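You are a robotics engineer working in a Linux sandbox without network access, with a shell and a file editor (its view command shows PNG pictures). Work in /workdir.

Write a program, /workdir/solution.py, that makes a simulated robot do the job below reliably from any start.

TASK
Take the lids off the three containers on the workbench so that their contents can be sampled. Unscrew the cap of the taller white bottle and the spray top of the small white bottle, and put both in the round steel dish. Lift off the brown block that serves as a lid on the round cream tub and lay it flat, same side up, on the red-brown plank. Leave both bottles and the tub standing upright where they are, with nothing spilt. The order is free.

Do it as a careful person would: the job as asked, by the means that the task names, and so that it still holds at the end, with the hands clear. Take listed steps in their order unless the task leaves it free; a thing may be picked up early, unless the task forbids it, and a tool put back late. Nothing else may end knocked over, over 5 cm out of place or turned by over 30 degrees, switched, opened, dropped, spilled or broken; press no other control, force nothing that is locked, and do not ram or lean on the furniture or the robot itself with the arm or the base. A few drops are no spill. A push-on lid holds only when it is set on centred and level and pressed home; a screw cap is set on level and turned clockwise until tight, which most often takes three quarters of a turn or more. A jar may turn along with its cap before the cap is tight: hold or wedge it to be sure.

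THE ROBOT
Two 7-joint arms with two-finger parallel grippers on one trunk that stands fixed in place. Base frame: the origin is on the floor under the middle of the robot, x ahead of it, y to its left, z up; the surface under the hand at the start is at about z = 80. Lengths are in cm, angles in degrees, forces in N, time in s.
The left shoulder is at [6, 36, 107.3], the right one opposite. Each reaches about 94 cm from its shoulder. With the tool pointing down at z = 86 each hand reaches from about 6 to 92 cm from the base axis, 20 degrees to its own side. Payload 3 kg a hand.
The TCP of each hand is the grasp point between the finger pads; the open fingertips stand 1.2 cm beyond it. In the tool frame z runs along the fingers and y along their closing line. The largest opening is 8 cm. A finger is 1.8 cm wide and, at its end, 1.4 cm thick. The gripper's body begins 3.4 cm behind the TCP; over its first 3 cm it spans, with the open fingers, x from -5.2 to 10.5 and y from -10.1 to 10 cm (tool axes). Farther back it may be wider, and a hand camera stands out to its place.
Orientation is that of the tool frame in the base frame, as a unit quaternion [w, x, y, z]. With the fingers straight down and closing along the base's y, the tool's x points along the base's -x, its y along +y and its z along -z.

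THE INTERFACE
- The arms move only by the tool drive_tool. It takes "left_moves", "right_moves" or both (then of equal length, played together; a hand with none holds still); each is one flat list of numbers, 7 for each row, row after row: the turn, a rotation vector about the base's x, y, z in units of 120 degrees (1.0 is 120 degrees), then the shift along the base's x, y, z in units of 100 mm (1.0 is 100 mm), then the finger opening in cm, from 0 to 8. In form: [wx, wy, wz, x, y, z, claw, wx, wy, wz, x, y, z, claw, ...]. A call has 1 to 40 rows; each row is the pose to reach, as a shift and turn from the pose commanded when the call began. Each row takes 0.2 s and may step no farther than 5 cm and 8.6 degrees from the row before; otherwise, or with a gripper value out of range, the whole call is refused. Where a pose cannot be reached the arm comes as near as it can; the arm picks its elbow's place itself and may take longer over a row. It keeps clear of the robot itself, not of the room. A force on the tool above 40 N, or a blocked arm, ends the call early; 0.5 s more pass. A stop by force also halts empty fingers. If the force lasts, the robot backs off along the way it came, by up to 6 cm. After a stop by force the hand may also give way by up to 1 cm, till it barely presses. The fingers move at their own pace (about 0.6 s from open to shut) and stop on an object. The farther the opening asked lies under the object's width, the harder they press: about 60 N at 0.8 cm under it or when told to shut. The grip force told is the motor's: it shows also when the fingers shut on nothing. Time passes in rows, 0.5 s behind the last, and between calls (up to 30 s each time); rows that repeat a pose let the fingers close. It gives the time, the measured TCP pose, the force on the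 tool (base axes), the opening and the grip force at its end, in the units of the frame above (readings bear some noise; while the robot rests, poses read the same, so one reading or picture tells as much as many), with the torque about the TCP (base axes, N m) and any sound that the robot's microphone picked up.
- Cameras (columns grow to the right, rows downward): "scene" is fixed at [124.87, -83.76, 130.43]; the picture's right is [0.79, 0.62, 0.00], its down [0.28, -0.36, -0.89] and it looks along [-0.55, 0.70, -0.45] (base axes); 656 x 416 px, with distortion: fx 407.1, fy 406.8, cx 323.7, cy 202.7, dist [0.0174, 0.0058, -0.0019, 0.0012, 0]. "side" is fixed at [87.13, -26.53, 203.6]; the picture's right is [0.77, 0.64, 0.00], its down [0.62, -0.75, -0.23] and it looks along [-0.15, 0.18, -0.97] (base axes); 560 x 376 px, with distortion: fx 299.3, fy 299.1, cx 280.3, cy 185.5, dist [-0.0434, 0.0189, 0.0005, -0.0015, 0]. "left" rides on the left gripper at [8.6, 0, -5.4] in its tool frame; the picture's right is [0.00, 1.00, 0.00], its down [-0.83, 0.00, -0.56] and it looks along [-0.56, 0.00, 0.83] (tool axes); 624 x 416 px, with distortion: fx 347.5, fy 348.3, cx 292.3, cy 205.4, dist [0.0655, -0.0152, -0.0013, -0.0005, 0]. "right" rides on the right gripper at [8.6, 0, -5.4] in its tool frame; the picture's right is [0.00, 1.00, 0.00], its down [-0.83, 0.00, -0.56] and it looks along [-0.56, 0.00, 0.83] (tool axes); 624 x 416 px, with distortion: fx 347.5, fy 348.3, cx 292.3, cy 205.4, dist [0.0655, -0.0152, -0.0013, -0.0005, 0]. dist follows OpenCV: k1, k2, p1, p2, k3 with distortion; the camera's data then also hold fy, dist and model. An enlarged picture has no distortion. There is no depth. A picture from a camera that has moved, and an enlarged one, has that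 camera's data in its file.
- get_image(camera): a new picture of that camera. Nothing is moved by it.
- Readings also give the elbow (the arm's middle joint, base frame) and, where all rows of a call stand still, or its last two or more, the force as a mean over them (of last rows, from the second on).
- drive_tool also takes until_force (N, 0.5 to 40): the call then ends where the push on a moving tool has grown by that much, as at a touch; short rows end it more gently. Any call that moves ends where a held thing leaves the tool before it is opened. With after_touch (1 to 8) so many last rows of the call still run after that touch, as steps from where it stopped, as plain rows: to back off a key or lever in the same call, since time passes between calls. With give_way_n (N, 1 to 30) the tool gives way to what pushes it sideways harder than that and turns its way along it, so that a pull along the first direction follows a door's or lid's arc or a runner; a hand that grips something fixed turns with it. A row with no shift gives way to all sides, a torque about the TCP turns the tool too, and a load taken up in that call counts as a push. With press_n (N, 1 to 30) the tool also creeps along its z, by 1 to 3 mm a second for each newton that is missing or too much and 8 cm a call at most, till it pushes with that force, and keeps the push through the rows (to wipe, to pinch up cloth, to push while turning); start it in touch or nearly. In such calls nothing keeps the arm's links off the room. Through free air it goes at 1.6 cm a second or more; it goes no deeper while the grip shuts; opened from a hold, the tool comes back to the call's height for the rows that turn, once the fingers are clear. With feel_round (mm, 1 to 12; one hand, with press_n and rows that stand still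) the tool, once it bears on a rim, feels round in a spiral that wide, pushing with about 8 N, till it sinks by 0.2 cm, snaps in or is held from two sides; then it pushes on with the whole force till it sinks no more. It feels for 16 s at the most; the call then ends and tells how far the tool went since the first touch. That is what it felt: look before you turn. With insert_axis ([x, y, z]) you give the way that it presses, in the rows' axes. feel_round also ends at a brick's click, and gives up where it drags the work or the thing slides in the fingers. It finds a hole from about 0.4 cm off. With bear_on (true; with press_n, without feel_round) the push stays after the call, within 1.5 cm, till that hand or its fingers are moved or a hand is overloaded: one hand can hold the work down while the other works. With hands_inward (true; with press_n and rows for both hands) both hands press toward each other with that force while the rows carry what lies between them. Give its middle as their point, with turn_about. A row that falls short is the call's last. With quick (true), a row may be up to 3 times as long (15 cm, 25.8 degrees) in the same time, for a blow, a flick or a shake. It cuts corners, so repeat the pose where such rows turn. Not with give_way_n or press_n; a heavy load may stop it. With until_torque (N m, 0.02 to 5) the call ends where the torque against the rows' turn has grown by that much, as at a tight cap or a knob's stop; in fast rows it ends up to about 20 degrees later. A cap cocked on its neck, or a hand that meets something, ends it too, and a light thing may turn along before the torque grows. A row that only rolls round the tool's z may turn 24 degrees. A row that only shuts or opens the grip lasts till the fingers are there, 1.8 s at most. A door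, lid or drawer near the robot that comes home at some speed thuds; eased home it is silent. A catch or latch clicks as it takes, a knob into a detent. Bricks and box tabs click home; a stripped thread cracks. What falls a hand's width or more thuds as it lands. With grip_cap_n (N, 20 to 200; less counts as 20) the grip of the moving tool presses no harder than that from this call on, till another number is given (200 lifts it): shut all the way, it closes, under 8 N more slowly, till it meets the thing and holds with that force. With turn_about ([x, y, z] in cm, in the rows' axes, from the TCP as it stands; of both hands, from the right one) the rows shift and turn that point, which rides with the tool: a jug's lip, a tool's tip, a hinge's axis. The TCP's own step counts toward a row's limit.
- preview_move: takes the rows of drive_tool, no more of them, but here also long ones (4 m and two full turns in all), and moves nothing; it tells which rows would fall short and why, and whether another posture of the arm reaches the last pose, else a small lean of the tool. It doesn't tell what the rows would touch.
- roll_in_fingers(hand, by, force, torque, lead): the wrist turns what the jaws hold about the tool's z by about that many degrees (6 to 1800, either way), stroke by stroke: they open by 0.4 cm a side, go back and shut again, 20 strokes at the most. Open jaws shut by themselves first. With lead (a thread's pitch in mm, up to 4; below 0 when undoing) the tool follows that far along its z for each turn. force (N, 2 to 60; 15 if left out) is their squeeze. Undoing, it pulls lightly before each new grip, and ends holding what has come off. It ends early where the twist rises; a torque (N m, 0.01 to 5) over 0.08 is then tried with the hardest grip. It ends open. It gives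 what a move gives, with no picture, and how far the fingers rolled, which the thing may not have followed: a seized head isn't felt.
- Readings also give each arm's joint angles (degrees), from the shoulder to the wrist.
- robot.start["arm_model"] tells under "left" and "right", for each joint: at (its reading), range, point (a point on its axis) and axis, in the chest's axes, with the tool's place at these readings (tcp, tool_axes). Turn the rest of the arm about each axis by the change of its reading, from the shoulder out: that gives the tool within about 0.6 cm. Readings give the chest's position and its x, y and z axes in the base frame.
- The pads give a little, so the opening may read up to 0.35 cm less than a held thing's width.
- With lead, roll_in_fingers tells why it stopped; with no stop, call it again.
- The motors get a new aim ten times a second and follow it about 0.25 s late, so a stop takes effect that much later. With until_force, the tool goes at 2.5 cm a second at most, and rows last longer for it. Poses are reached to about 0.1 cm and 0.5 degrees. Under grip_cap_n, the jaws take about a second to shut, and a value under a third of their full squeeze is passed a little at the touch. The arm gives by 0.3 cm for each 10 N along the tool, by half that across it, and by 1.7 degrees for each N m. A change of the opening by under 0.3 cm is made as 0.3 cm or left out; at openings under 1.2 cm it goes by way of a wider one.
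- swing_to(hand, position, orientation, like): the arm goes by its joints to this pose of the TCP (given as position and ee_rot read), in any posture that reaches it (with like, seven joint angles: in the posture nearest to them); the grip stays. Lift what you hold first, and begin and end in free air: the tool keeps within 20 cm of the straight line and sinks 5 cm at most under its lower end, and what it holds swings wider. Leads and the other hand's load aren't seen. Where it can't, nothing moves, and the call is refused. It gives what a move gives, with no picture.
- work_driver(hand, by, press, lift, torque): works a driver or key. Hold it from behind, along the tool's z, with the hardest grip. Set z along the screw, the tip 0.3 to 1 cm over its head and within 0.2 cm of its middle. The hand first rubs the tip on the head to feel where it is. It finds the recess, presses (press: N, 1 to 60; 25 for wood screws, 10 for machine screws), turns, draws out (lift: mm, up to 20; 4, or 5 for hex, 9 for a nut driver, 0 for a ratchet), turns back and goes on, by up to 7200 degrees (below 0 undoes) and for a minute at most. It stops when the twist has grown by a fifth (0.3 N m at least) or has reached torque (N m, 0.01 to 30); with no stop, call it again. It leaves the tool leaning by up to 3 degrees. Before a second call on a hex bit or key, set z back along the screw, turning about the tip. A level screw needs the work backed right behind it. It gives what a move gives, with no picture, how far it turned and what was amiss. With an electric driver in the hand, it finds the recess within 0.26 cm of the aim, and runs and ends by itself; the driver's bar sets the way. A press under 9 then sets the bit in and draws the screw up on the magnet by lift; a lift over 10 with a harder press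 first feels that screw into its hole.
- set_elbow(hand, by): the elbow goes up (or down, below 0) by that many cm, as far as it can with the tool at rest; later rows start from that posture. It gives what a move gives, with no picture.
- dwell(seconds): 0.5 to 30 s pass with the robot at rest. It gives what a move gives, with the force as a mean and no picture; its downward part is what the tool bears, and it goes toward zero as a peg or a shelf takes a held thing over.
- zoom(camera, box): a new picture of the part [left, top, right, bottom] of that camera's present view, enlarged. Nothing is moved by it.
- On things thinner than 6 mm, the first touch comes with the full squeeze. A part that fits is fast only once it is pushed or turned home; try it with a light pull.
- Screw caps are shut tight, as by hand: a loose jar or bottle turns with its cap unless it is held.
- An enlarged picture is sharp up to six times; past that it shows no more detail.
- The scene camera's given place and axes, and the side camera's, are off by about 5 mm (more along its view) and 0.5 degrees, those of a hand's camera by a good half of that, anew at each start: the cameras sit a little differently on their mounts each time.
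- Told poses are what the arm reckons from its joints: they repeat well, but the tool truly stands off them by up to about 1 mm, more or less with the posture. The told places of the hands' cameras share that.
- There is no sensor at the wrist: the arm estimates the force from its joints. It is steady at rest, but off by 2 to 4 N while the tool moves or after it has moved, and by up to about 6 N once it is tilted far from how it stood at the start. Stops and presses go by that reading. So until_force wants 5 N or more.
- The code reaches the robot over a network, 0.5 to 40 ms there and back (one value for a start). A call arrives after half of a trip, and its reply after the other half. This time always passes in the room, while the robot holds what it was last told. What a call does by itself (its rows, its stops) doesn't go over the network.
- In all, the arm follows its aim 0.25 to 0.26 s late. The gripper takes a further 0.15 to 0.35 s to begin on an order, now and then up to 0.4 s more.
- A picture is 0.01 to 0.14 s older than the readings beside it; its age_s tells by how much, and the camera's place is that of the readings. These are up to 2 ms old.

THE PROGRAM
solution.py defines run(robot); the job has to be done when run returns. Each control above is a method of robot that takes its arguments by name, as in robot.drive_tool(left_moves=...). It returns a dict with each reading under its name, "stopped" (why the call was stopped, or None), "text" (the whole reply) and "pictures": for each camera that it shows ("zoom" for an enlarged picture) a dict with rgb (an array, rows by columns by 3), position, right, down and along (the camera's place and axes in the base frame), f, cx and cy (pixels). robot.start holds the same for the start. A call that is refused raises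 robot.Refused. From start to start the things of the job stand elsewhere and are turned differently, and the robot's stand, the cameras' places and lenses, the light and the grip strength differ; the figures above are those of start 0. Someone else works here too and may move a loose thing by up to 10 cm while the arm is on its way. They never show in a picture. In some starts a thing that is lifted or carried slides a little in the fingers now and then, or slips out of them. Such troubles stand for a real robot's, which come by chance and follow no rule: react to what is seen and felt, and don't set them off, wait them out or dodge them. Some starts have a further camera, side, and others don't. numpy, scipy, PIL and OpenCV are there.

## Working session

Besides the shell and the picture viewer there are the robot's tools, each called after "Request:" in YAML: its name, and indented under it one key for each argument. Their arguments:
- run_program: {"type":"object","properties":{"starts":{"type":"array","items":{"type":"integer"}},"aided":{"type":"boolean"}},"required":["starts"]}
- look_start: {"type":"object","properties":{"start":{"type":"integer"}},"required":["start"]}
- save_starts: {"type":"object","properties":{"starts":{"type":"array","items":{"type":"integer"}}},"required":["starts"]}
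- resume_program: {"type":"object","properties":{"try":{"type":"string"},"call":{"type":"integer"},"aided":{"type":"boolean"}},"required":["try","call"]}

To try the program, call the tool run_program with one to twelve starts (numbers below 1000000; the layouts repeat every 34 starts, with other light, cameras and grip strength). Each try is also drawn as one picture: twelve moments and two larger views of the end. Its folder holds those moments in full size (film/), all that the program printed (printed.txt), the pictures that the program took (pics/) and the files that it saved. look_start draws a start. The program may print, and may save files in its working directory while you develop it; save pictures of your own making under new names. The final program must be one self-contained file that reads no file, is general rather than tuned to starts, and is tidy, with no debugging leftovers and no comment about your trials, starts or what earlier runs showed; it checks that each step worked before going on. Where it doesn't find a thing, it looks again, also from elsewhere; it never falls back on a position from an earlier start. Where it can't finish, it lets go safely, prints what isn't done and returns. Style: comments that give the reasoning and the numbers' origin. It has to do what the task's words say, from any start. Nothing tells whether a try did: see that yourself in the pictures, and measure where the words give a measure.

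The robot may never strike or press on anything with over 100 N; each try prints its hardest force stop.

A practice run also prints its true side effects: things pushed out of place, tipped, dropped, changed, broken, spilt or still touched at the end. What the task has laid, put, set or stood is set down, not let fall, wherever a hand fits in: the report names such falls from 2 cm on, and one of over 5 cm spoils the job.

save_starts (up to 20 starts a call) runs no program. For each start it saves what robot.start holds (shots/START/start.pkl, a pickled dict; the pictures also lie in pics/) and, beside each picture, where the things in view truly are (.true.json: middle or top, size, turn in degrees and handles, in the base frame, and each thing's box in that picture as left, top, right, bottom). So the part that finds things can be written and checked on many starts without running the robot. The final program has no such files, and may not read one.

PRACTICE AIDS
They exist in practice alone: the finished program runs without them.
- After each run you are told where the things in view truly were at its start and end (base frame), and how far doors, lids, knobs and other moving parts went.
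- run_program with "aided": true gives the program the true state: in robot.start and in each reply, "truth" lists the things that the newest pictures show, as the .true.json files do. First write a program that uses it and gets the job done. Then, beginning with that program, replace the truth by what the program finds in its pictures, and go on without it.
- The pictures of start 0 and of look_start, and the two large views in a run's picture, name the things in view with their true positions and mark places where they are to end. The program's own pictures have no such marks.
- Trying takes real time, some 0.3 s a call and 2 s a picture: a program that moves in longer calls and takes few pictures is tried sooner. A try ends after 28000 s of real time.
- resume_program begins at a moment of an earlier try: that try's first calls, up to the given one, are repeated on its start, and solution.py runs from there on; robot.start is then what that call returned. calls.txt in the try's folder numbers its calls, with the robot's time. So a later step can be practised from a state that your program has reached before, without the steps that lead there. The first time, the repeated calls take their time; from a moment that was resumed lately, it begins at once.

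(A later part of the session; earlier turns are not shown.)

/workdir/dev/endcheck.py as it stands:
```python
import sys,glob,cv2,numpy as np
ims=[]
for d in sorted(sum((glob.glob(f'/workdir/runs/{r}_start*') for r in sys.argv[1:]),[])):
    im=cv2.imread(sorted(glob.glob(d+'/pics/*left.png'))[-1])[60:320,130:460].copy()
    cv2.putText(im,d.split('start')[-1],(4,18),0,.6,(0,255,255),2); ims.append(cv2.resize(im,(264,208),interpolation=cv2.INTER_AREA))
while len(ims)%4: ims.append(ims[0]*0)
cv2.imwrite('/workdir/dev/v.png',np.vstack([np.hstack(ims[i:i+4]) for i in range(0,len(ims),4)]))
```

Request:
run_program:
  starts: [1044,1045,1046,1047,1048,1049,1050,1051,1052,1053]
  aided: false

```text
start 1044: the program ran to its end; ended at 294 s after 206 calls; force stops 0; side effects: none; picture: runs/043_start1044/film.png
truly, at the start (base frame, cm): refill bottle middle [72.0, 27.0, 87.4], turned 94.0 degrees; steel parts dish middle [70.5, 45.5, 81.9], turned -43.0 degrees; small spray bottle middle [72.2, 12.4, 85.1], turned -77.0 degrees; sanding block middle [73.0, -5.0, 90.0], turned 90.0 degrees; hardwood plank middle [91.2, -23.3, 80.9], turned -4.0 degrees; bottle cap middle [72.0, 27.0, 94.3], turned 93.0 degrees; screw tub middle [73.0, -5.0, 84.3], turned 90.0 degrees; spray button middle [72.2, 12.4, 91.5], slid to -0.0 (shut 0.0, open 0.4); sprayer collar middle [72.2, 12.4, 89.8], turned -77.0 degrees
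truly, at the end (base frame, cm): refill bottle middle [72.0, 26.9, 87.4], turned 93.0 degrees; steel parts dish middle [70.5, 45.5, 81.9], turned -43.0 degrees; small spray bottle middle [72.3, 12.4, 85.1], turned -77.0 degrees; sanding block middle [91.0, -23.2, 83.3], turned -4.0 degrees; hardwood plank middle [91.2, -23.3, 80.9], turned -5.0 degrees
truly, parts that move: spray button slides from 0 (shut) to 4 (open) mm: -0 at the start, -0 to -0 on the way, -0 at the end; battery release button slides from 0 (shut) to 4 (open) mm: -0 at the start, -0 to -0 on the way, -0 at the end

start 1045: the program ran to its end; ended at 286 s after 200 calls; force stops 0; side effects: none; picture: runs/043_start1045/film.png
truly, at the start (base frame, cm): refill bottle middle [55.6, 12.5, 87.4], turned 31.0 degrees; steel parts dish middle [60.9, 55.2, 81.9], turned -160.0 degrees; small spray bottle middle [62.8, 27.2, 85.1], turned -28.0 degrees; sanding block middle [73.0, -5.0, 90.0], turned 90.0 degrees; hardwood plank middle [69.2, -32.8, 80.9], turned -36.0 degrees; bottle cap middle [55.6, 12.5, 94.3], turned 31.0 degrees; spray button middle [62.8, 27.2, 91.5], slid to -0.0 (shut 0.0, open 0.4); sprayer collar middle [62.8, 27.2, 89.8], turned -28.0 degrees; screw tub middle [73.0, -5.0, 84.3], turned 90.0 degrees
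truly, at the end (base frame, cm): refill bottle middle [55.5, 12.4, 87.4], turned 30.0 degrees; steel parts dish middle [60.9, 55.2, 81.9], turned -160.0 degrees; small spray bottle middle [62.8, 27.1, 85.1], turned -28.0 degrees; sanding block middle [69.2, -32.6, 83.3], turned 143.0 degrees; hardwood plank middle [69.2, -32.8, 80.9], turned -36.0 degrees; spray button middle [59.9, 55.1, 82.8], slid to -0.0 (shut 0.0, open 0.4); sprayer collar middle [59.9, 55.1, 81.1], turned -33.0 degrees; bottle cap middle [62.3, 56.2, 81.2], turned -58.0 degrees
truly, parts that move: spray button slides from 0 (shut) to 4 (open) mm: -0 at the start, -0 to -0 on the way, -0 at the end

start 1046: the program ran to its end; ended at 284 s after 206 calls; force stops 0; side effects: none; picture: runs/043_start1046/film.png
truly, at the start (base frame, cm): refill bottle middle [60.3, 20.8, 87.4], turned 11.0 degrees; steel parts dish middle [65.8, 40.3, 81.9], turned 4.0 degrees; small spray bottle middle [67.1, 2.8, 85.1], turned -42.0 degrees; sanding block middle [68.0, -10.0, 90.0], turned 90.0 degrees; hardwood plank middle [63.0, -36.5, 80.9], turned 103.0 degrees; bottle cap middle [60.3, 20.8, 94.3], turned 11.0 degrees; spray button middle [67.1, 2.8, 91.5], slid to -0.0 (shut 0.0, open 0.4); sprayer collar middle [67.1, 2.8, 89.8], turned -42.0 degrees; screw tub middle [68.0, -10.0, 84.3], turned 90.0 degrees
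truly, at the end (base frame, cm): refill bottle middle [60.4, 20.4, 87.4], turned 10.0 degrees; steel parts dish middle [65.8, 40.3, 81.9], turned 4.0 degrees; small spray bottle middle [67.0, 2.8, 85.1], turned -38.0 degrees; sanding block middle [63.0, -36.5, 83.3], turned 104.0 degrees; hardwood plank middle [63.0, -36.5, 80.9], turned 103.0 degrees; spray button middle [64.6, 39.9, 82.8], slid to -0.0 (shut 0.0, open 0.4); sprayer collar middle [64.6, 39.9, 81.1], turned -56.0 degrees; bottle cap middle [66.9, 41.2, 81.2], turned -21.0 degrees
truly, parts that move: spray button slides from 0 (shut) to 4 (open) mm: -0 at the start, -0 to -0 on the way, -0 at the end

start 1047: the program ran to its end; ended at 296 s after 206 calls; force stops 0; side effects: none; picture: runs/043_start1047/film.png
truly, at the start (base frame, cm): refill bottle middle [56.3, 3.1, 87.4], turned 80.0 degrees; steel parts dish middle [63.3, 57.8, 81.9], turned -11.0 degrees; small spray bottle middle [56.0, 28.8, 85.1], turned 107.0 degrees; sanding block middle [73.0, -10.0, 90.0], turned 90.0 degrees; hardwood plank middle [83.8, -33.9, 80.9], turned -152.0 degrees; spray button middle [56.0, 28.8, 91.5], slid to -0.0 (shut 0.0, open 0.4); sprayer collar middle [56.0, 28.8, 89.8], turned 107.0 degrees; bottle cap middle [56.3, 3.1, 94.3], turned 80.0 degrees; screw tub middle [73.0, -10.0, 84.3], turned 90.0 degrees
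truly, at the end (base frame, cm): refill bottle middle [56.4, 3.2, 87.4], turned 83.0 degrees; steel parts dish middle [63.3, 57.8, 81.9], turned -11.0 degrees; small spray bottle middle [55.9, 28.9, 85.1], turned 110.0 degrees; sanding block middle [83.8, -33.8, 83.3], turned 29.0 degrees; hardwood plank middle [83.8, -33.9, 80.9], turned -152.0 degrees
truly, parts that move: spray button slides from 0 (shut) to 4 (open) mm: -0 at the start, -0 to -0 on the way, -0 at the end; battery release button slides from 0 (shut) to 4 (open) mm: -0 at the start, -0 to -0 on the way, -0 at the end

start 1048: the program ran to its end; ended at 313 s after 228 calls; force stops 0; side effects: none; picture: runs/043_start1048/film.png
truly, at the start (base frame, cm): refill bottle middle [63.0, 11.6, 87.4], turned -33.0 degrees; steel parts dish middle [59.8, 45.2, 81.9], turned -168.0 degrees; small spray bottle middle [55.5, 22.2, 85.1], turned -159.0 degrees; sanding block middle [73.0, -5.0, 90.0], turned 90.0 degrees; hardwood plank middle [78.3, -17.5, 80.9], turned -179.0 degrees; spray button middle [55.5, 22.2, 91.5], slid to -0.0 (shut 0.0, open 0.4); sprayer collar middle [55.5, 22.2, 89.8], turned -159.0 degrees; bottle cap middle [63.0, 11.6, 94.3], turned -33.0 degrees; screw tub middle [73.0, -5.0, 84.3], turned 90.0 degrees
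truly, at the end (base frame, cm): refill bottle middle [62.9, 11.6, 87.4], turned -33.0 degrees; steel parts dish middle [59.8, 45.2, 81.9], turned -168.0 degrees; small spray bottle middle [55.6, 22.2, 85.1], turned -155.0 degrees; sanding block middle [78.3, -17.5, 83.3], turned 2.0 degrees; hardwood plank middle [78.3, -17.5, 80.9], turned -179.0 degrees; spray button middle [60.5, 47.7, 82.8], slid to -0.0 (shut 0.0, open 0.4); bottle cap middle [59.2, 43.6, 81.2], turned -62.0 degrees; sprayer collar middle [60.5, 47.7, 81.1], turned -150.0 degrees
truly, parts that move: spray button slides from 0 (shut) to 4 (open) mm: -0 at the start, -0 to -0 on the way, -0 at the end

start 1049: the program ran to its end; ended at 328 s after 232 calls; force stops 0; side effects: none; picture: runs/043_start1049/film.png
truly, at the start (base frame, cm): refill bottle middle [65.3, 5.8, 87.4], turned -137.0 degrees; steel parts dish middle [73.6, 47.0, 81.9], turned -33.0 degrees; small spray bottle middle [72.6, 10.6, 85.1], turned 171.0 degrees; sanding block middle [78.0, -10.0, 90.0], turned 90.0 degrees; hardwood plank middle [78.5, -26.9, 80.9], turned 161.0 degrees; bottle cap middle [65.3, 5.8, 94.3], turned -137.0 degrees; spray button middle [72.6, 10.6, 91.5], slid to -0.0 (shut 0.0, open 0.4); sprayer collar middle [72.6, 10.6, 89.8], turned 171.0 degrees; screw tub middle [78.0, -10.0, 84.3], turned 90.0 degrees
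truly, at the end (base frame, cm): refill bottle middle [64.9, 6.2, 87.4], turned -137.0 degrees; steel parts dish middle [73.6, 47.0, 81.9], turned -33.0 degrees; small spray bottle middle [72.6, 10.7, 85.1], turned 165.0 degrees; sanding block middle [78.6, -26.8, 83.3], turned 161.0 degrees; hardwood plank middle [78.5, -26.9, 80.9], turned 161.0 degrees
truly, parts that move: spray button slides from 0 (shut) to 4 (open) mm: -0 at the start, -0 to -0 on the way, -0 at the end; blower trigger slides from 0 (shut) to 7 (open) mm: -0 at the start, -0 to -0 on the way, -0 at the end; battery release button slides from 0 (shut) to 4 (open) mm: -0 at the start, -0 to -0 on the way, -0 at the end

start 1050: the program ran to its end; ended at 320 s after 232 calls; force stops 0; side effects: none; picture: runs/043_start1050/film.png
truly, at the start (base frame, cm): refill bottle middle [53.9, 25.5, 87.4], turned 155.0 degrees; steel parts dish middle [67.6, 49.4, 81.9], turned -7.0 degrees; small spray bottle middle [67.1, 31.6, 85.1], turned 9.0 degrees; sanding block middle [73.0, -5.0, 90.0], turned 90.0 degrees; hardwood plank middle [73.7, -31.2, 80.9], turned 170.0 degrees; bottle cap middle [53.9, 25.5, 94.3], turned 155.0 degrees; spray button middle [67.1, 31.6, 91.5], slid to -0.0 (shut 0.0, open 0.4); sprayer collar middle [67.1, 31.6, 89.8], turned 9.0 degrees; screw tub middle [73.0, -5.0, 84.3], turned 90.0 degrees
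truly, at the end (base frame, cm): refill bottle middle [54.0, 25.4, 87.4], turned 156.0 degrees; steel parts dish middle [67.6, 49.4, 81.9], turned -7.0 degrees; small spray bottle middle [67.1, 31.6, 85.1], turned 16.0 degrees; sanding block middle [73.7, -31.1, 83.3], turned 170.0 degrees; hardwood plank middle [73.7, -31.2, 80.9], turned 170.0 degrees; spray button middle [66.5, 51.4, 82.8], slid to -0.0 (shut 0.0, open 0.4)
truly, parts that move: spray button slides from 0 (shut) to 4 (open) mm: -0 at the start, -0 to -0 on the way, -0 at the end

start 1051: the program ran to its end; ended at 364 s after 259 calls; force stops 1, the hardest at 40 N; side effects: none; picture: runs/043_start1051/film.png
truly, at the start (base frame, cm): refill bottle middle [60.3, 27.4, 87.4], turned 5.0 degrees; steel parts dish middle [75.1, 44.3, 81.9], turned -86.0 degrees; small spray bottle middle [81.3, 13.4, 85.1], turned 27.0 degrees; sanding block middle [78.0, -5.0, 90.0], turned 90.0 degrees; hardwood plank middle [81.3, -37.5, 80.9], turned 85.0 degrees; bottle cap middle [60.3, 27.4, 94.3], turned 5.0 degrees; spray button middle [81.3, 13.4, 91.5], slid to -0.0 (shut 0.0, open 0.4); sprayer collar middle [81.3, 13.4, 89.8], turned 27.0 degrees; screw tub middle [78.0, -5.0, 84.3], turned 90.0 degrees
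truly, at the end (base frame, cm): refill bottle middle [60.3, 27.3, 87.4], turned 5.0 degrees; steel parts dish middle [75.1, 44.3, 81.9], turned -86.0 degrees; small spray bottle middle [81.2, 13.4, 85.1], turned 28.0 degrees; sanding block middle [81.3, -37.5, 83.3], turned 85.0 degrees; hardwood plank middle [81.3, -37.5, 80.9], turned 85.0 degrees
truly, parts that move: spray button slides from 0 (shut) to 4 (open) mm: -0 at the start, -0 to -0 on the way, -0 at the end; blower trigger slides from 0 (shut) to 7 (open) mm: -0 at the start, -0 to -0 on the way, -0 at the end

start 1052: the program ran to its end; ended at 331 s after 232 calls; force stops 0; side effects: none; picture: runs/043_start1052/film.png
truly, at the start (base frame, cm): refill bottle middle [60.6, 4.0, 87.4], turned 134.0 degrees; steel parts dish middle [58.8, 41.1, 81.9], turned -21.0 degrees; small spray bottle middle [68.1, 16.0, 85.1], turned 11.0 degrees; sanding block middle [73.0, -5.0, 90.0], turned 90.0 degrees; hardwood plank middle [82.0, -26.0, 80.9], turned -171.0 degrees; spray button middle [68.1, 16.0, 91.5], slid to -0.0 (shut 0.0, open 0.4); sprayer collar middle [68.1, 16.0, 89.8], turned 11.0 degrees; bottle cap middle [60.6, 4.0, 94.3], turned 134.0 degrees; screw tub middle [73.0, -5.0, 84.3], turned 90.0 degrees
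truly, at the end (base frame, cm): refill bottle middle [60.6, 4.2, 87.4], turned 135.0 degrees; steel parts dish middle [58.8, 41.1, 81.9], turned -21.0 degrees; small spray bottle middle [68.0, 15.9, 85.1], turned 12.0 degrees; sanding block middle [82.0, -26.0, 83.3], turned 10.0 degrees; hardwood plank middle [82.0, -26.0, 80.9], turned -171.0 degrees; spray button middle [58.0, 40.5, 82.8], slid to -0.0 (shut 0.0, open 0.4); sprayer collar middle [58.0, 40.5, 81.1], turned 5.0 degrees; bottle cap middle [60.2, 41.9, 81.2], turned 45.0 degrees
truly, parts that move: spray button slides from 0 (shut) to 4 (open) mm: -0 at the start, -0 to -0 on the way, -0 at the end

start 1053: the program ran to its end; ended at 295 s after 200 calls; force stops 0; side effects: none; picture: runs/043_start1053/film.png
truly, at the start (base frame, cm): refill bottle middle [53.4, -1.9, 87.4], turned 122.0 degrees; steel parts dish middle [62.7, 44.9, 81.9], turned 92.0 degrees; small spray bottle middle [64.8, 25.6, 85.1], turned 72.0 degrees; sanding block middle [73.0, -10.0, 90.0], turned 90.0 degrees; hardwood plank middle [84.4, -23.0, 80.9], turned 3.0 degrees; bottle cap middle [53.4, -1.9, 94.3], turned 122.0 degrees; spray button middle [64.8, 25.6, 91.5], slid to -0.0 (shut 0.0, open 0.4); sprayer collar middle [64.8, 25.6, 89.8], turned 72.0 degrees; screw tub middle [73.0, -10.0, 84.3], turned 90.0 degrees
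truly, at the end (base frame, cm): refill bottle middle [53.4, -1.9, 87.4], turned 122.0 degrees; steel parts dish middle [62.7, 44.9, 81.9], turned 92.0 degrees; small spray bottle middle [64.5, 25.1, 85.1], turned 67.0 degrees; sanding block middle [84.5, -23.0, 83.3], turned 3.0 degrees; hardwood plank middle [84.4, -23.0, 80.9], turned 3.0 degrees; spray button middle [62.8, 47.4, 82.8], slid to -0.0 (shut 0.0, open 0.4); bottle cap middle [63.3, 43.5, 81.2], turned 33.0 degrees; sprayer collar middle [62.8, 47.4, 81.1], turned 97.0 degrees
truly, parts that move: spray button slides from 0 (shut) to 4 (open) mm: -0 at the start, -0 to -0 on the way, -0 at the end; blower trigger slides from 0 (shut) to 7 (open) mm: -0 at the start, -0 to -0 on the way, -0 at the end
```

```bash
cd /workdir; for d in runs/043_start*; do echo "== $d"; cat $d/printed.txt; done; python dev/endcheck.py 043; ls runs/043_start1051; head -5 runs/043_start1051/calls.txt
```

```text
== runs/043_start1044
== runs/043_start1045
== runs/043_start1046
== runs/043_start1047
== runs/043_start1048
== runs/043_start1049
== runs/043_start1050
== runs/043_start1051
== runs/043_start1052
== runs/043_start1053
calls.txt
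film
film.png
pics
printed.txt
solution.py
1 0.1 s get_image
2 1.4 s swing_to
3 2.2 s drive_tool
4 2.2 s get_image
5 4.7 s swing_to
```

View /workdir/dev/v.png

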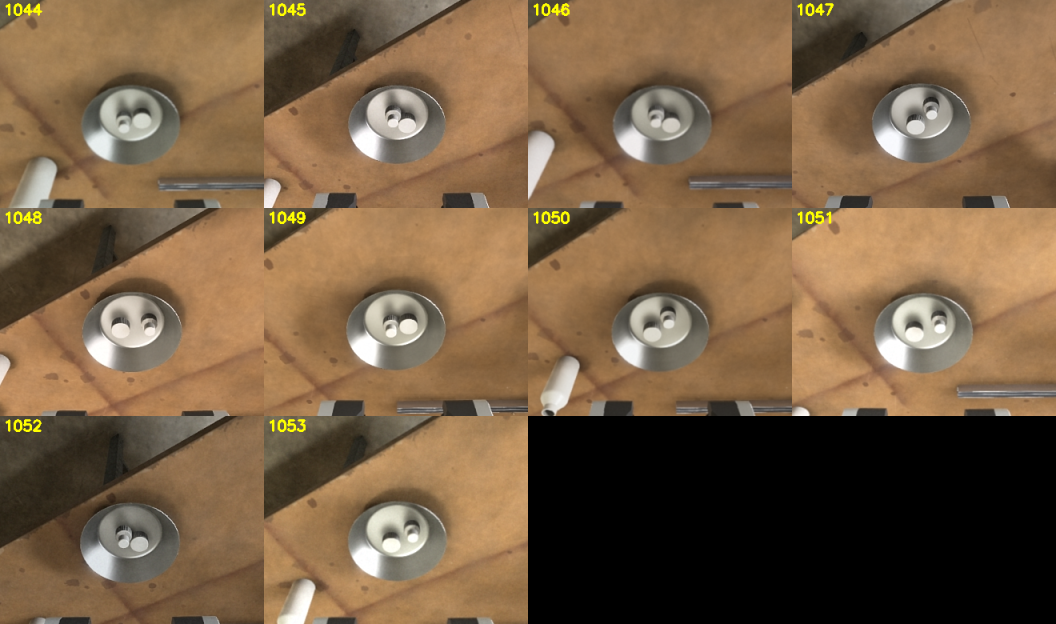

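View /workdir/runs/043_start1051/film.png

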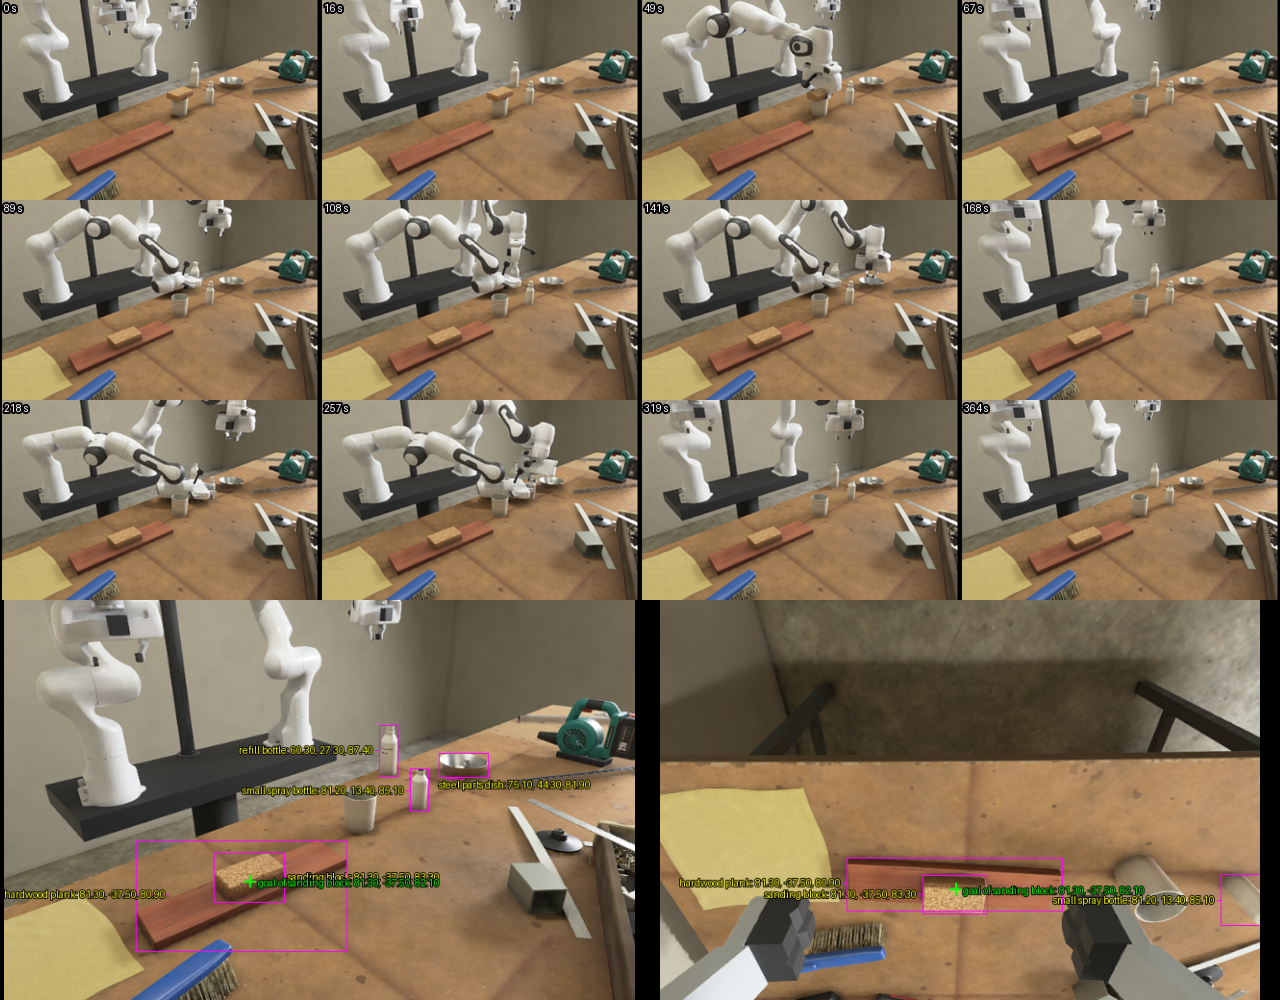

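```bash
cd /workdir && awk '{printf "%s:%s:%s  ", $1,$2,substr($4,1,5)} NR%8==0{print ""}' runs/043_start1051/calls.txt; echo; cat dev/logger.py; cat dev/probe2.py; cat dev/build.sh
```

```text
1:0.1:get_i  2:1.4:swing  3:2.2:drive  4:2.2:get_i  5:4.7:swing  6:5.4:drive  7:5.4:get_i  8:7.5:swing  
9:8.2:drive  10:8.2:get_i  11:11.1:swing  12:11.9:drive  13:11.9:get_i  14:13.3:swing  15:14.1:drive  16:14.1:get_i  
17:16.5:swing  18:17.2:drive  19:17.2:get_i  20:19.1:swing  21:19.8:drive  22:19.9:get_i  23:22.1:swing  24:22.8:drive  
25:36.3:swing  26:37.0:drive  27:37.0:get_i  28:38.8:swing  29:39.5:drive  30:39.6:get_i  31:40.6:drive  32:43.0:swing  
33:43.8:drive  34:44.5:drive  35:44.5:get_i  36:45.5:drive  37:45.6:get_i  38:46.4:drive  39:48.5:drive  40:50.2:drive  
41:54.9:drive  42:55.0:get_i  43:57.7:drive  44:59.3:drive  45:60.6:drive  46:62.2:drive  47:62.2:get_i  48:64.5:swing  
49:65.2:drive  50:65.2:get_i  51:67.4:swing  52:68.1:drive  53:70.0:swing  54:70.8:drive  55:70.8:get_i  56:72.6:swing  
57:73.4:drive  58:73.4:get_i  59:77.0:swing  60:77.7:drive  61:78.7:drive  62:81.1:swing  63:83.3:swing  64:84.1:drive  
65:84.1:get_i  66:85.3:drive  67:85.3:get_i  68:87.5:drive  69:87.5:get_i  70:88.7:drive  71:90.6:drive  72:91.7:drive  
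73:93.4:swing  74:94.1:drive  75:94.2:get_i  76:95.0:drive  77:97.3:drive  78:98.9:drive  79:101.9:drive  80:102.6:drive  
81:103.4:drive  82:105.1:drive  83:108.1:drive  84:109.2:drive  85:112.2:drive  86:112.9:drive  87:113.7:drive  88:115.2:drive  
89:118.2:drive  90:119.3:drive  91:122.2:drive  92:123.0:drive  93:123.7:drive  94:125.3:drive  95:128.2:drive  96:129.3:drive  
97:132.3:drive  98:133.0:drive  99:134.2:drive  100:141.3:drive  101:141.3:get_i  102:148.7:drive  103:149.8:drive  104:151.2:drive  
105:152.7:drive  106:152.8:get_i  107:155.6:swing  108:156.3:drive  109:157.4:drive  110:158.8:drive  111:159.9:drive  112:161.4:drive  
113:163.7:swing  114:166.0:swing  115:166.7:drive  116:168.0:swing  117:168.8:drive  118:168.8:get_i  119:170.5:swing  120:171.3:drive  
121:171.3:get_i  122:173.1:swing  123:173.8:drive  124:173.8:get_i  125:183.8:drive  126:186.2:swing  127:186.9:drive  128:186.9:get_i  
129:188.1:drive  130:188.2:get_i  131:190.5:drive  132:191.9:drive  133:192.6:drive  134:193.4:drive  135:196.3:drive  136:197.1:drive  
137:198.0:drive  138:199.3:drive  139:200.5:drive  140:200.5:get_i  141:205.2:swing  142:206.0:drive  143:206.7:drive  144:208.6:swing  
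145:210.5:swing  146:212.4:swing  147:213.2:drive  148:213.2:get_i  149:214.3:drive  150:214.4:get_i  151:216.6:drive  152:216.6:get_i  
153:217.8:drive  154:219.1:drive  155:220.3:drive  156:224.5:swing  157:225.2:drive  158:225.3:get_i  159:226.5:drive  160:228.8:drive  
161:230.5:drive  162:232.2:drive  163:232.9:drive  164:233.7:drive  165:235.7:drive  166:237.4:drive  167:238.6:drive  168:240.7:drive  
169:241.4:drive  170:242.2:drive  171:243.3:drive  172:245.1:drive  173:246.2:drive  174:248.3:drive  175:249.1:drive  176:249.8:drive  
177:251.0:drive  178:252.7:drive  179:254.0:drive  180:255.8:drive  181:256.5:drive  182:257.3:drive  183:258.2:drive  184:259.9:drive  
185:260.9:drive  186:262.7:drive  187:263.5:drive  188:264.2:drive  189:265.4:drive  190:267.1:drive  191:268.3:drive  192:270.0:drive  
193:270.7:drive  194:271.5:drive  195:272.6:drive  196:274.4:drive  197:275.5:drive  198:277.2:drive  199:278.0:drive  200:279.1:drive  
201:286.5:drive  202:286.5:get_i  203:293.9:drive  204:294.9:drive  205:296.2:drive  206:297.7:drive  207:297.8:get_i  208:300.6:swing  
209:301.4:drive  210:302.5:drive  211:303.9:drive  212:305.0:drive  213:306.6:drive  214:308.5:swing  215:310.4:swing  216:312.4:swing  
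217:313.1:drive  218:315.9:swing  219:317.4:drive  220:317.4:get_i  221:318.7:drive  222:322.2:swing  223:323.0:drive  224:323.0:get_i  
225:324.4:drive  226:324.4:get_i  227:326.8:drive  228:328.2:drive  229:328.9:drive  230:329.7:drive  231:332.4:drive  232:333.2:drive  
233:335.1:drive  234:336.5:drive  235:337.8:drive  236:337.8:get_i  237:340.1:swing  238:342.2:swing  239:343.0:drive  240:343.0:get_i  
241:345.2:swing  242:345.9:drive  243:345.9:get_i  244:348.4:swing  245:349.9:drive  246:350.0:get_i  247:351.9:swing  248:352.7:drive  
249:354.8:swing  250:355.6:drive  251:355.6:get_i  252:358.2:swing  253:359.7:drive  254:359.7:get_i  255:360.5:swing  256:361.3:drive  
257:361.3:get_i  258:363.4:swing  259:364.2:drive  


NAMES={'refill bottle':'tall bottle','small spray bottle':'spray bottle','steel parts dish':'dish','screw tub':'tub','sanding block':'block','hardwood plank':'plank','bottle cap':'cap','sprayer collar':'spray top'}
def flog(*a):
    with open('log.txt','a') as f: print(*a,file=f)
DEV={'n':0,'k':0,'all':{},'fits':''}
def truth_of(r):
    return {NAMES[t['name']]:t for t in r.get('truth',[]) if t['name'] in NAMES}
def log(eyes,tag,name,fits):
    if tag=='dish': return flog(f"     p{DEV['k']} sharp {name} s{fits:.3f} v1")
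    A=DEV['all']; fits=sorted(fits,key=lambda f:-f.support)
    def d(f): return f"s{f.support/max(.01,1-f.blank*(tag!='find')):.2f} v{f.seen:.1f}"+(f" e{distance(f.place,A[name]['centre']):.2f}" if name in A else '')
    if tag=='find': flog(f"   find p{DEV['k']} {name}:",' | '.join(f"{f.place.round(1)} {f.shape.colour}{len(f.shape.headings)} "+d(f) for f in fits[:2]))
    elif tag=='follow': flog(f"     p{DEV['k']} {name} {d(fits[0])}")
    elif fits[0].seen>=.4 and fits[0].support<.6: flog(f"     p{DEV['k']} passing {name} {d(fits[0])}")
def dbg(tag,v,hand):
    if tag=='step': flog('STEP',v,'call',DEV['n'],'t',hand.rig.reading['t'])
    elif tag=='released':
        if v in TOPS: hand.rig.eyes.snap(hand)
    else: flog('     ',tag,v if isinstance(v,str) else round(v,2),hand.read('contact_force'),hand.read('wrist_torque')[2],hand.read('finger_gap'))
def instrument(job):
    import pickle,traceback
    call=job.call; DEV['all'].update(truth_of(job.reading)); pickle.dump(job.robot.start,open('v000.pkl','wb'))
    def wrapped(control,**a):
        hands=(job.left,job.right); before={h.side:h.pose for h in hands}
        out=call(control,**a); DEV['n']+=1; r=job.reading; T=truth_of(r); P=DEV['all']
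        where='/'.join(f.name for f in traceback.extract_stack()[-5:-1])
        if out and not('touch_down' in where and '40' not in out): flog('   STOP call',DEV['n'],where,out[:110])
        for k,t in T.items():
            if k in P:
                c0,c1=np.array(P[k]['centre']),np.array(t['centre'])
                near=[h for h in hands if np.linalg.norm(before[h.side][0]-c0)<9 and h.claw==0]
                ds=[np.linalg.norm(c1-c0)]+[np.linalg.norm((c1-h.pose[0])@h.pose[1]-(c0-before[h.side][0])@before[h.side][1]) for h in near]
                if min(ds)>0.45 and not(k=='spray top' and c1[2]<82 and min(ds)<1.2):
                    flog('JUMP call',DEV['n'],where,k,'held' if near else '',round(min(ds),1),P[k]['centre'],t['centre'],t['tilt'])
        P.update(T)
        if control=='get_image':
            DEV['k']+=1
            d={k:v for k,v in r.items() if k!='text'}; d.update(all=dict(P),tag=where,side=a['camera'],things=dict(job.things),opened=set(job.opened),mounts=job.eyes.mounts.copy())
            pickle.dump(d,open(f"v{DEV['k']:03d}.pkl",'wb'))
        return out
    job.call=wrapped
def run(robot):
    r=robot.start; print(r['stopped'],r['left_position'],r['left_contact_force'],r['left_wrist_torque'],r['left_finger_gap'],'| R',r['right_position'],r['right_contact_force'])
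cd /workdir
# dev build (with logger) by default; "final" strips it
if [ "$1" = final ]; then cat src/1_head.py src/2_kin.py src/3_vision.py src/4_plan.py src/3b_eyes.py src/5_motion.py src/6_task.py | grep -v '#dev$' > solution.py
else cat src/1_head.py src/2_kin.py src/3_vision.py src/4_plan.py src/3b_eyes.py src/5_motion.py src/6_task.py dev/logger.py $1 > solution.py; fi
python -m pyflakes solution.py 2>/dev/null || python -m py_compile solution.py
```

```bash
cd /workdir && wc -l src/*.py && cat src/5_motion.py
```

```text
   92 src/1_head.py
  186 src/2_kin.py
  288 src/3_vision.py
  229 src/3b_eyes.py
  260 src/4_plan.py
  173 src/5_motion.py
  417 src/6_task.py
 1645 total


# ---------------------------------------------------------------- moving the hands

ROW_TIME = 0.2      # s for each row of drive_tool


class Hand:
    """One arm's controls.  rig holds the robot, its last readings and the known things."""

    def __init__(self, rig, side):
        self.rig, self.side = rig, side
        self.kin = Kinematics(rig.reading, side)
        self.aim = self.pose            # the commanded pose, from which drive_tool's rows count
        self.claw = 8.0

    def read(self, name):
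        return np.array(self.rig.reading[f"{self.side}_{name}"])

    @property
    def pose(self):
        w, x, y, z = self.read("ee_rot")
        return self.read("position"), Rotation.from_quat([x, y, z, w]).as_matrix()

    @property
    def joints(self):
        return self.read("joint angles")

    @property
    def balls(self):
        return self.kin.balls(self.joints)[0], self.kin.radius

    @property
    def is_level(self):
        return self.aim[1][2, 2] > -0.5

    def holds(self, width):
        """Whether the fingers press on something about that wide (the pads give by up to 0.35)."""
        return -0.5 < self.read("finger_gap") - width < 0.4 and self.read("finger_force") > 8

    def drive(self, poses, **options):
        """Play the poses as rows.  Gives why the robot stopped early, or None."""
        for first in range(0, len(poses), 40):
            rows = [[*Rotation.from_matrix(axes @ self.aim[1].T).as_rotvec(degrees=True) / 120,
                     *(position - self.aim[0]) / 10, self.claw] for position, axes in poses[first:first + 40]]
            stopped = self.rig.call("drive_tool", **{f"{self.side}_moves": np.ravel(rows).tolist()}, **options)
            self.aim = self.pose if stopped else poses[first:first + 40][-1]
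            if stopped:
                return stopped
        return None

    def go(self, *poses, step=4.0, **options):
        """Go through the poses along straight lines; anything met on the way is trouble."""
        stopped = self.drive(along([self.aim, *poses], step, 8.0)[1:], **options)
        miss = np.linalg.norm(self.pose[0] - poses[-1][0])
        if stopped or miss > 1.0:
            self.aim = self.pose
            raise Trouble(f"the {self.side} hand did not arrive: {stopped or 'out of reach'}")

    def nudge(self, shift, **options):
        self.go((self.aim[0] + shift, self.aim[1]), **options)

    def descend(self, pose):
        """The last few cm down round a thing.  Should a finger land on something, the hand backs off at once."""
        start = self.aim
        try:
            self.go(pose, until_force=10)
        except Trouble:
            self.drive(between(self.aim, start, 2.0, 8.0))
            raise

    def regain_aim(self):
        """Go back to where the hand was meant to be: at a stop by force it may give way by up to 1."""
        meant = self.aim
        if np.linalg.norm(self.pose[0] - meant[0]) > 0.4:
            self.aim = self.pose
            self.go(meant, step=0.5)

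    def rise(self, height=HOVER_Z):
        if self.aim[0][2] < BENCH + height - 0.5:
            self.go(raised(self.aim, height))

    def set_claw(self, opening, force=None):
        self.claw = opening
        self.drive([self.aim], **({"grip_cap_n": force} if force else {}))

    def release(self):
        """Open by 1 only and slide the pads off backward: a thing can cling to a pad for a few
        seconds, and a finger that opened wide would take it along."""
        self.set_claw(min(8.0, float(self.read("finger_gap")) + 1.0))
        if self.is_level:
            self.nudge(-STAND_OFF * self.aim[1][:, 2], step=0.8)
            self.set_claw(8.0)          # the fingertips are still beside the bottle as they rise
        else:
            self.nudge(STAND_OFF * UP, step=0.8)

    def give_up(self):
        """Set down whatever the hand holds where it is, and let go."""
        if self.claw == 0 and not self.is_level and self.read("finger_gap") > 1.0:
            self.touch_down(1.5)            # at the lowest, the fingertips end just over the bench
        if self.claw == 0 or self.aim[0][2] < BENCH + HOVER_Z - 0.5:
            self.release()

    def glide(self, pose, speed):
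        """A straight move that starts and ends softly and peaks at that speed in cm/s."""
        (start, axes), shift = self.aim, pose[0] - self.aim[0]
        ramp = np.linspace(0, np.pi, 4 + int(np.pi / 2 * np.linalg.norm(shift) / (ROW_TIME * speed)))
        stopped = self.drive([(start + shift * t, axes) for t in (1 - np.cos(ramp[1:])) / 2])
        if stopped:
            raise Trouble(f"the {self.side} hand did not arrive: {stopped}")

    def touch_down(self, height):
        """Lower to that TCP height and up to 0.2 beyond, ending at the first touch.  The force
        reading wanders by up to 4 in motion, hence 7."""
        return self.drive(between(self.aim, raised(self.aim, height - 0.2), 0.16, 8.0), until_force=7)

    def travel(self, pose, joints):
        """Go to a pose in free air and take up that posture.  The arm swings by its joints, at the
        lowest of several heights at which the swing keeps 3 from everything."""
        posts, other = posts_of(self.rig.things), self.rig.other(self).balls
        best = None
        for height in (HOVER_Z, HOVER_Z + 7, HOVER_Z + 14, HOVER_Z + 22):
            ends = [self.kin.follow(along([end, raised(end, max(height, end[0][2] - BENCH))]), q)
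                    for end, q in ((self.aim, self.joints), (pose, joints))]
            if all(len(end) for end in ends):
                swing = np.linspace(ends[0][0, -1], ends[1][0, -1], 25)
                room = self.kin.room(swing, posts, other)
                if best is None or room > best[0]:
                    best = room, height, swing
                if room >= 3:
                    break
        # From a tight spot, a swing that gets no tighter will do.
        if best is None or best[0] < min(0.0, self.kin.room(self.joints[None], posts, other) - 0.5):
            raise Trouble(f"no free way for the {self.side} hand")
        _, height, swing = best
        self.rise(height)
        # Short swings cannot stray far from the way that was checked.
        pieces = int(np.ceil(max(1.0, np.abs(swing[-1] - swing[0])[:6].max() / 70)))
        for q in np.linspace(swing[0], swing[-1], pieces + 1)[1:]:
            position, axes = self.kin.pose(q)
            x, y, z, w = Rotation.from_matrix(axes).as_quat()
            stopped = self.rig.call("swing_to", hand=self.side, position=position.tolist(),
                                    orientation=[float(v) for v in (w, x, y, z)], like=q.tolist())
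            self.aim = self.pose
            if stopped:
                raise Trouble(f"the {self.side} arm's swing was stopped: {stopped}")
        self.go(pose)

    def first_free(self, poses, clear_of=None):
        """The first of the poses that the arm reaches with room to spare, as (pose, joints), or None."""
        posts, other = posts_of(self.rig.things), self.rig.other(self).balls
        for pose in poses:
            paths = [path for path in self.kin.follow([pose], np.vstack([self.joints, self.kin.guesses(pose)]))
                     if self.kin.room(path, posts, other) >= 3
                     and (clear_of is None or self.kin.room(path, posts, clear_of) >= 3)]
            if paths:
                # An upright elbow (joint 3 near 0) first, then the shortest swing.
                path = min(paths, key=lambda p: 3 * abs(p[0, 2]) + np.abs(p[0] - self.joints).max() / 3)
                return pose, path[0]
        return None

    def visit(self, poses, clear_of=None):
        goal = self.first_free(poses, clear_of)
        if goal is None:
            raise Trouble(f"the {self.side} hand finds no place to go")
        self.travel(*goal)

    def park(self):
        """Out of the other arm's way: high up in front of its own shoulder."""
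        y = self.kin.shoulder[1]
        poses = [(at_height((42, y + np.sign(y) * out), 38), pointing_down(0)) for out in (4, 14)]
        if np.linalg.norm(self.aim[0] - poses[0][0]) > 0.1:
            self.visit(poses)
```

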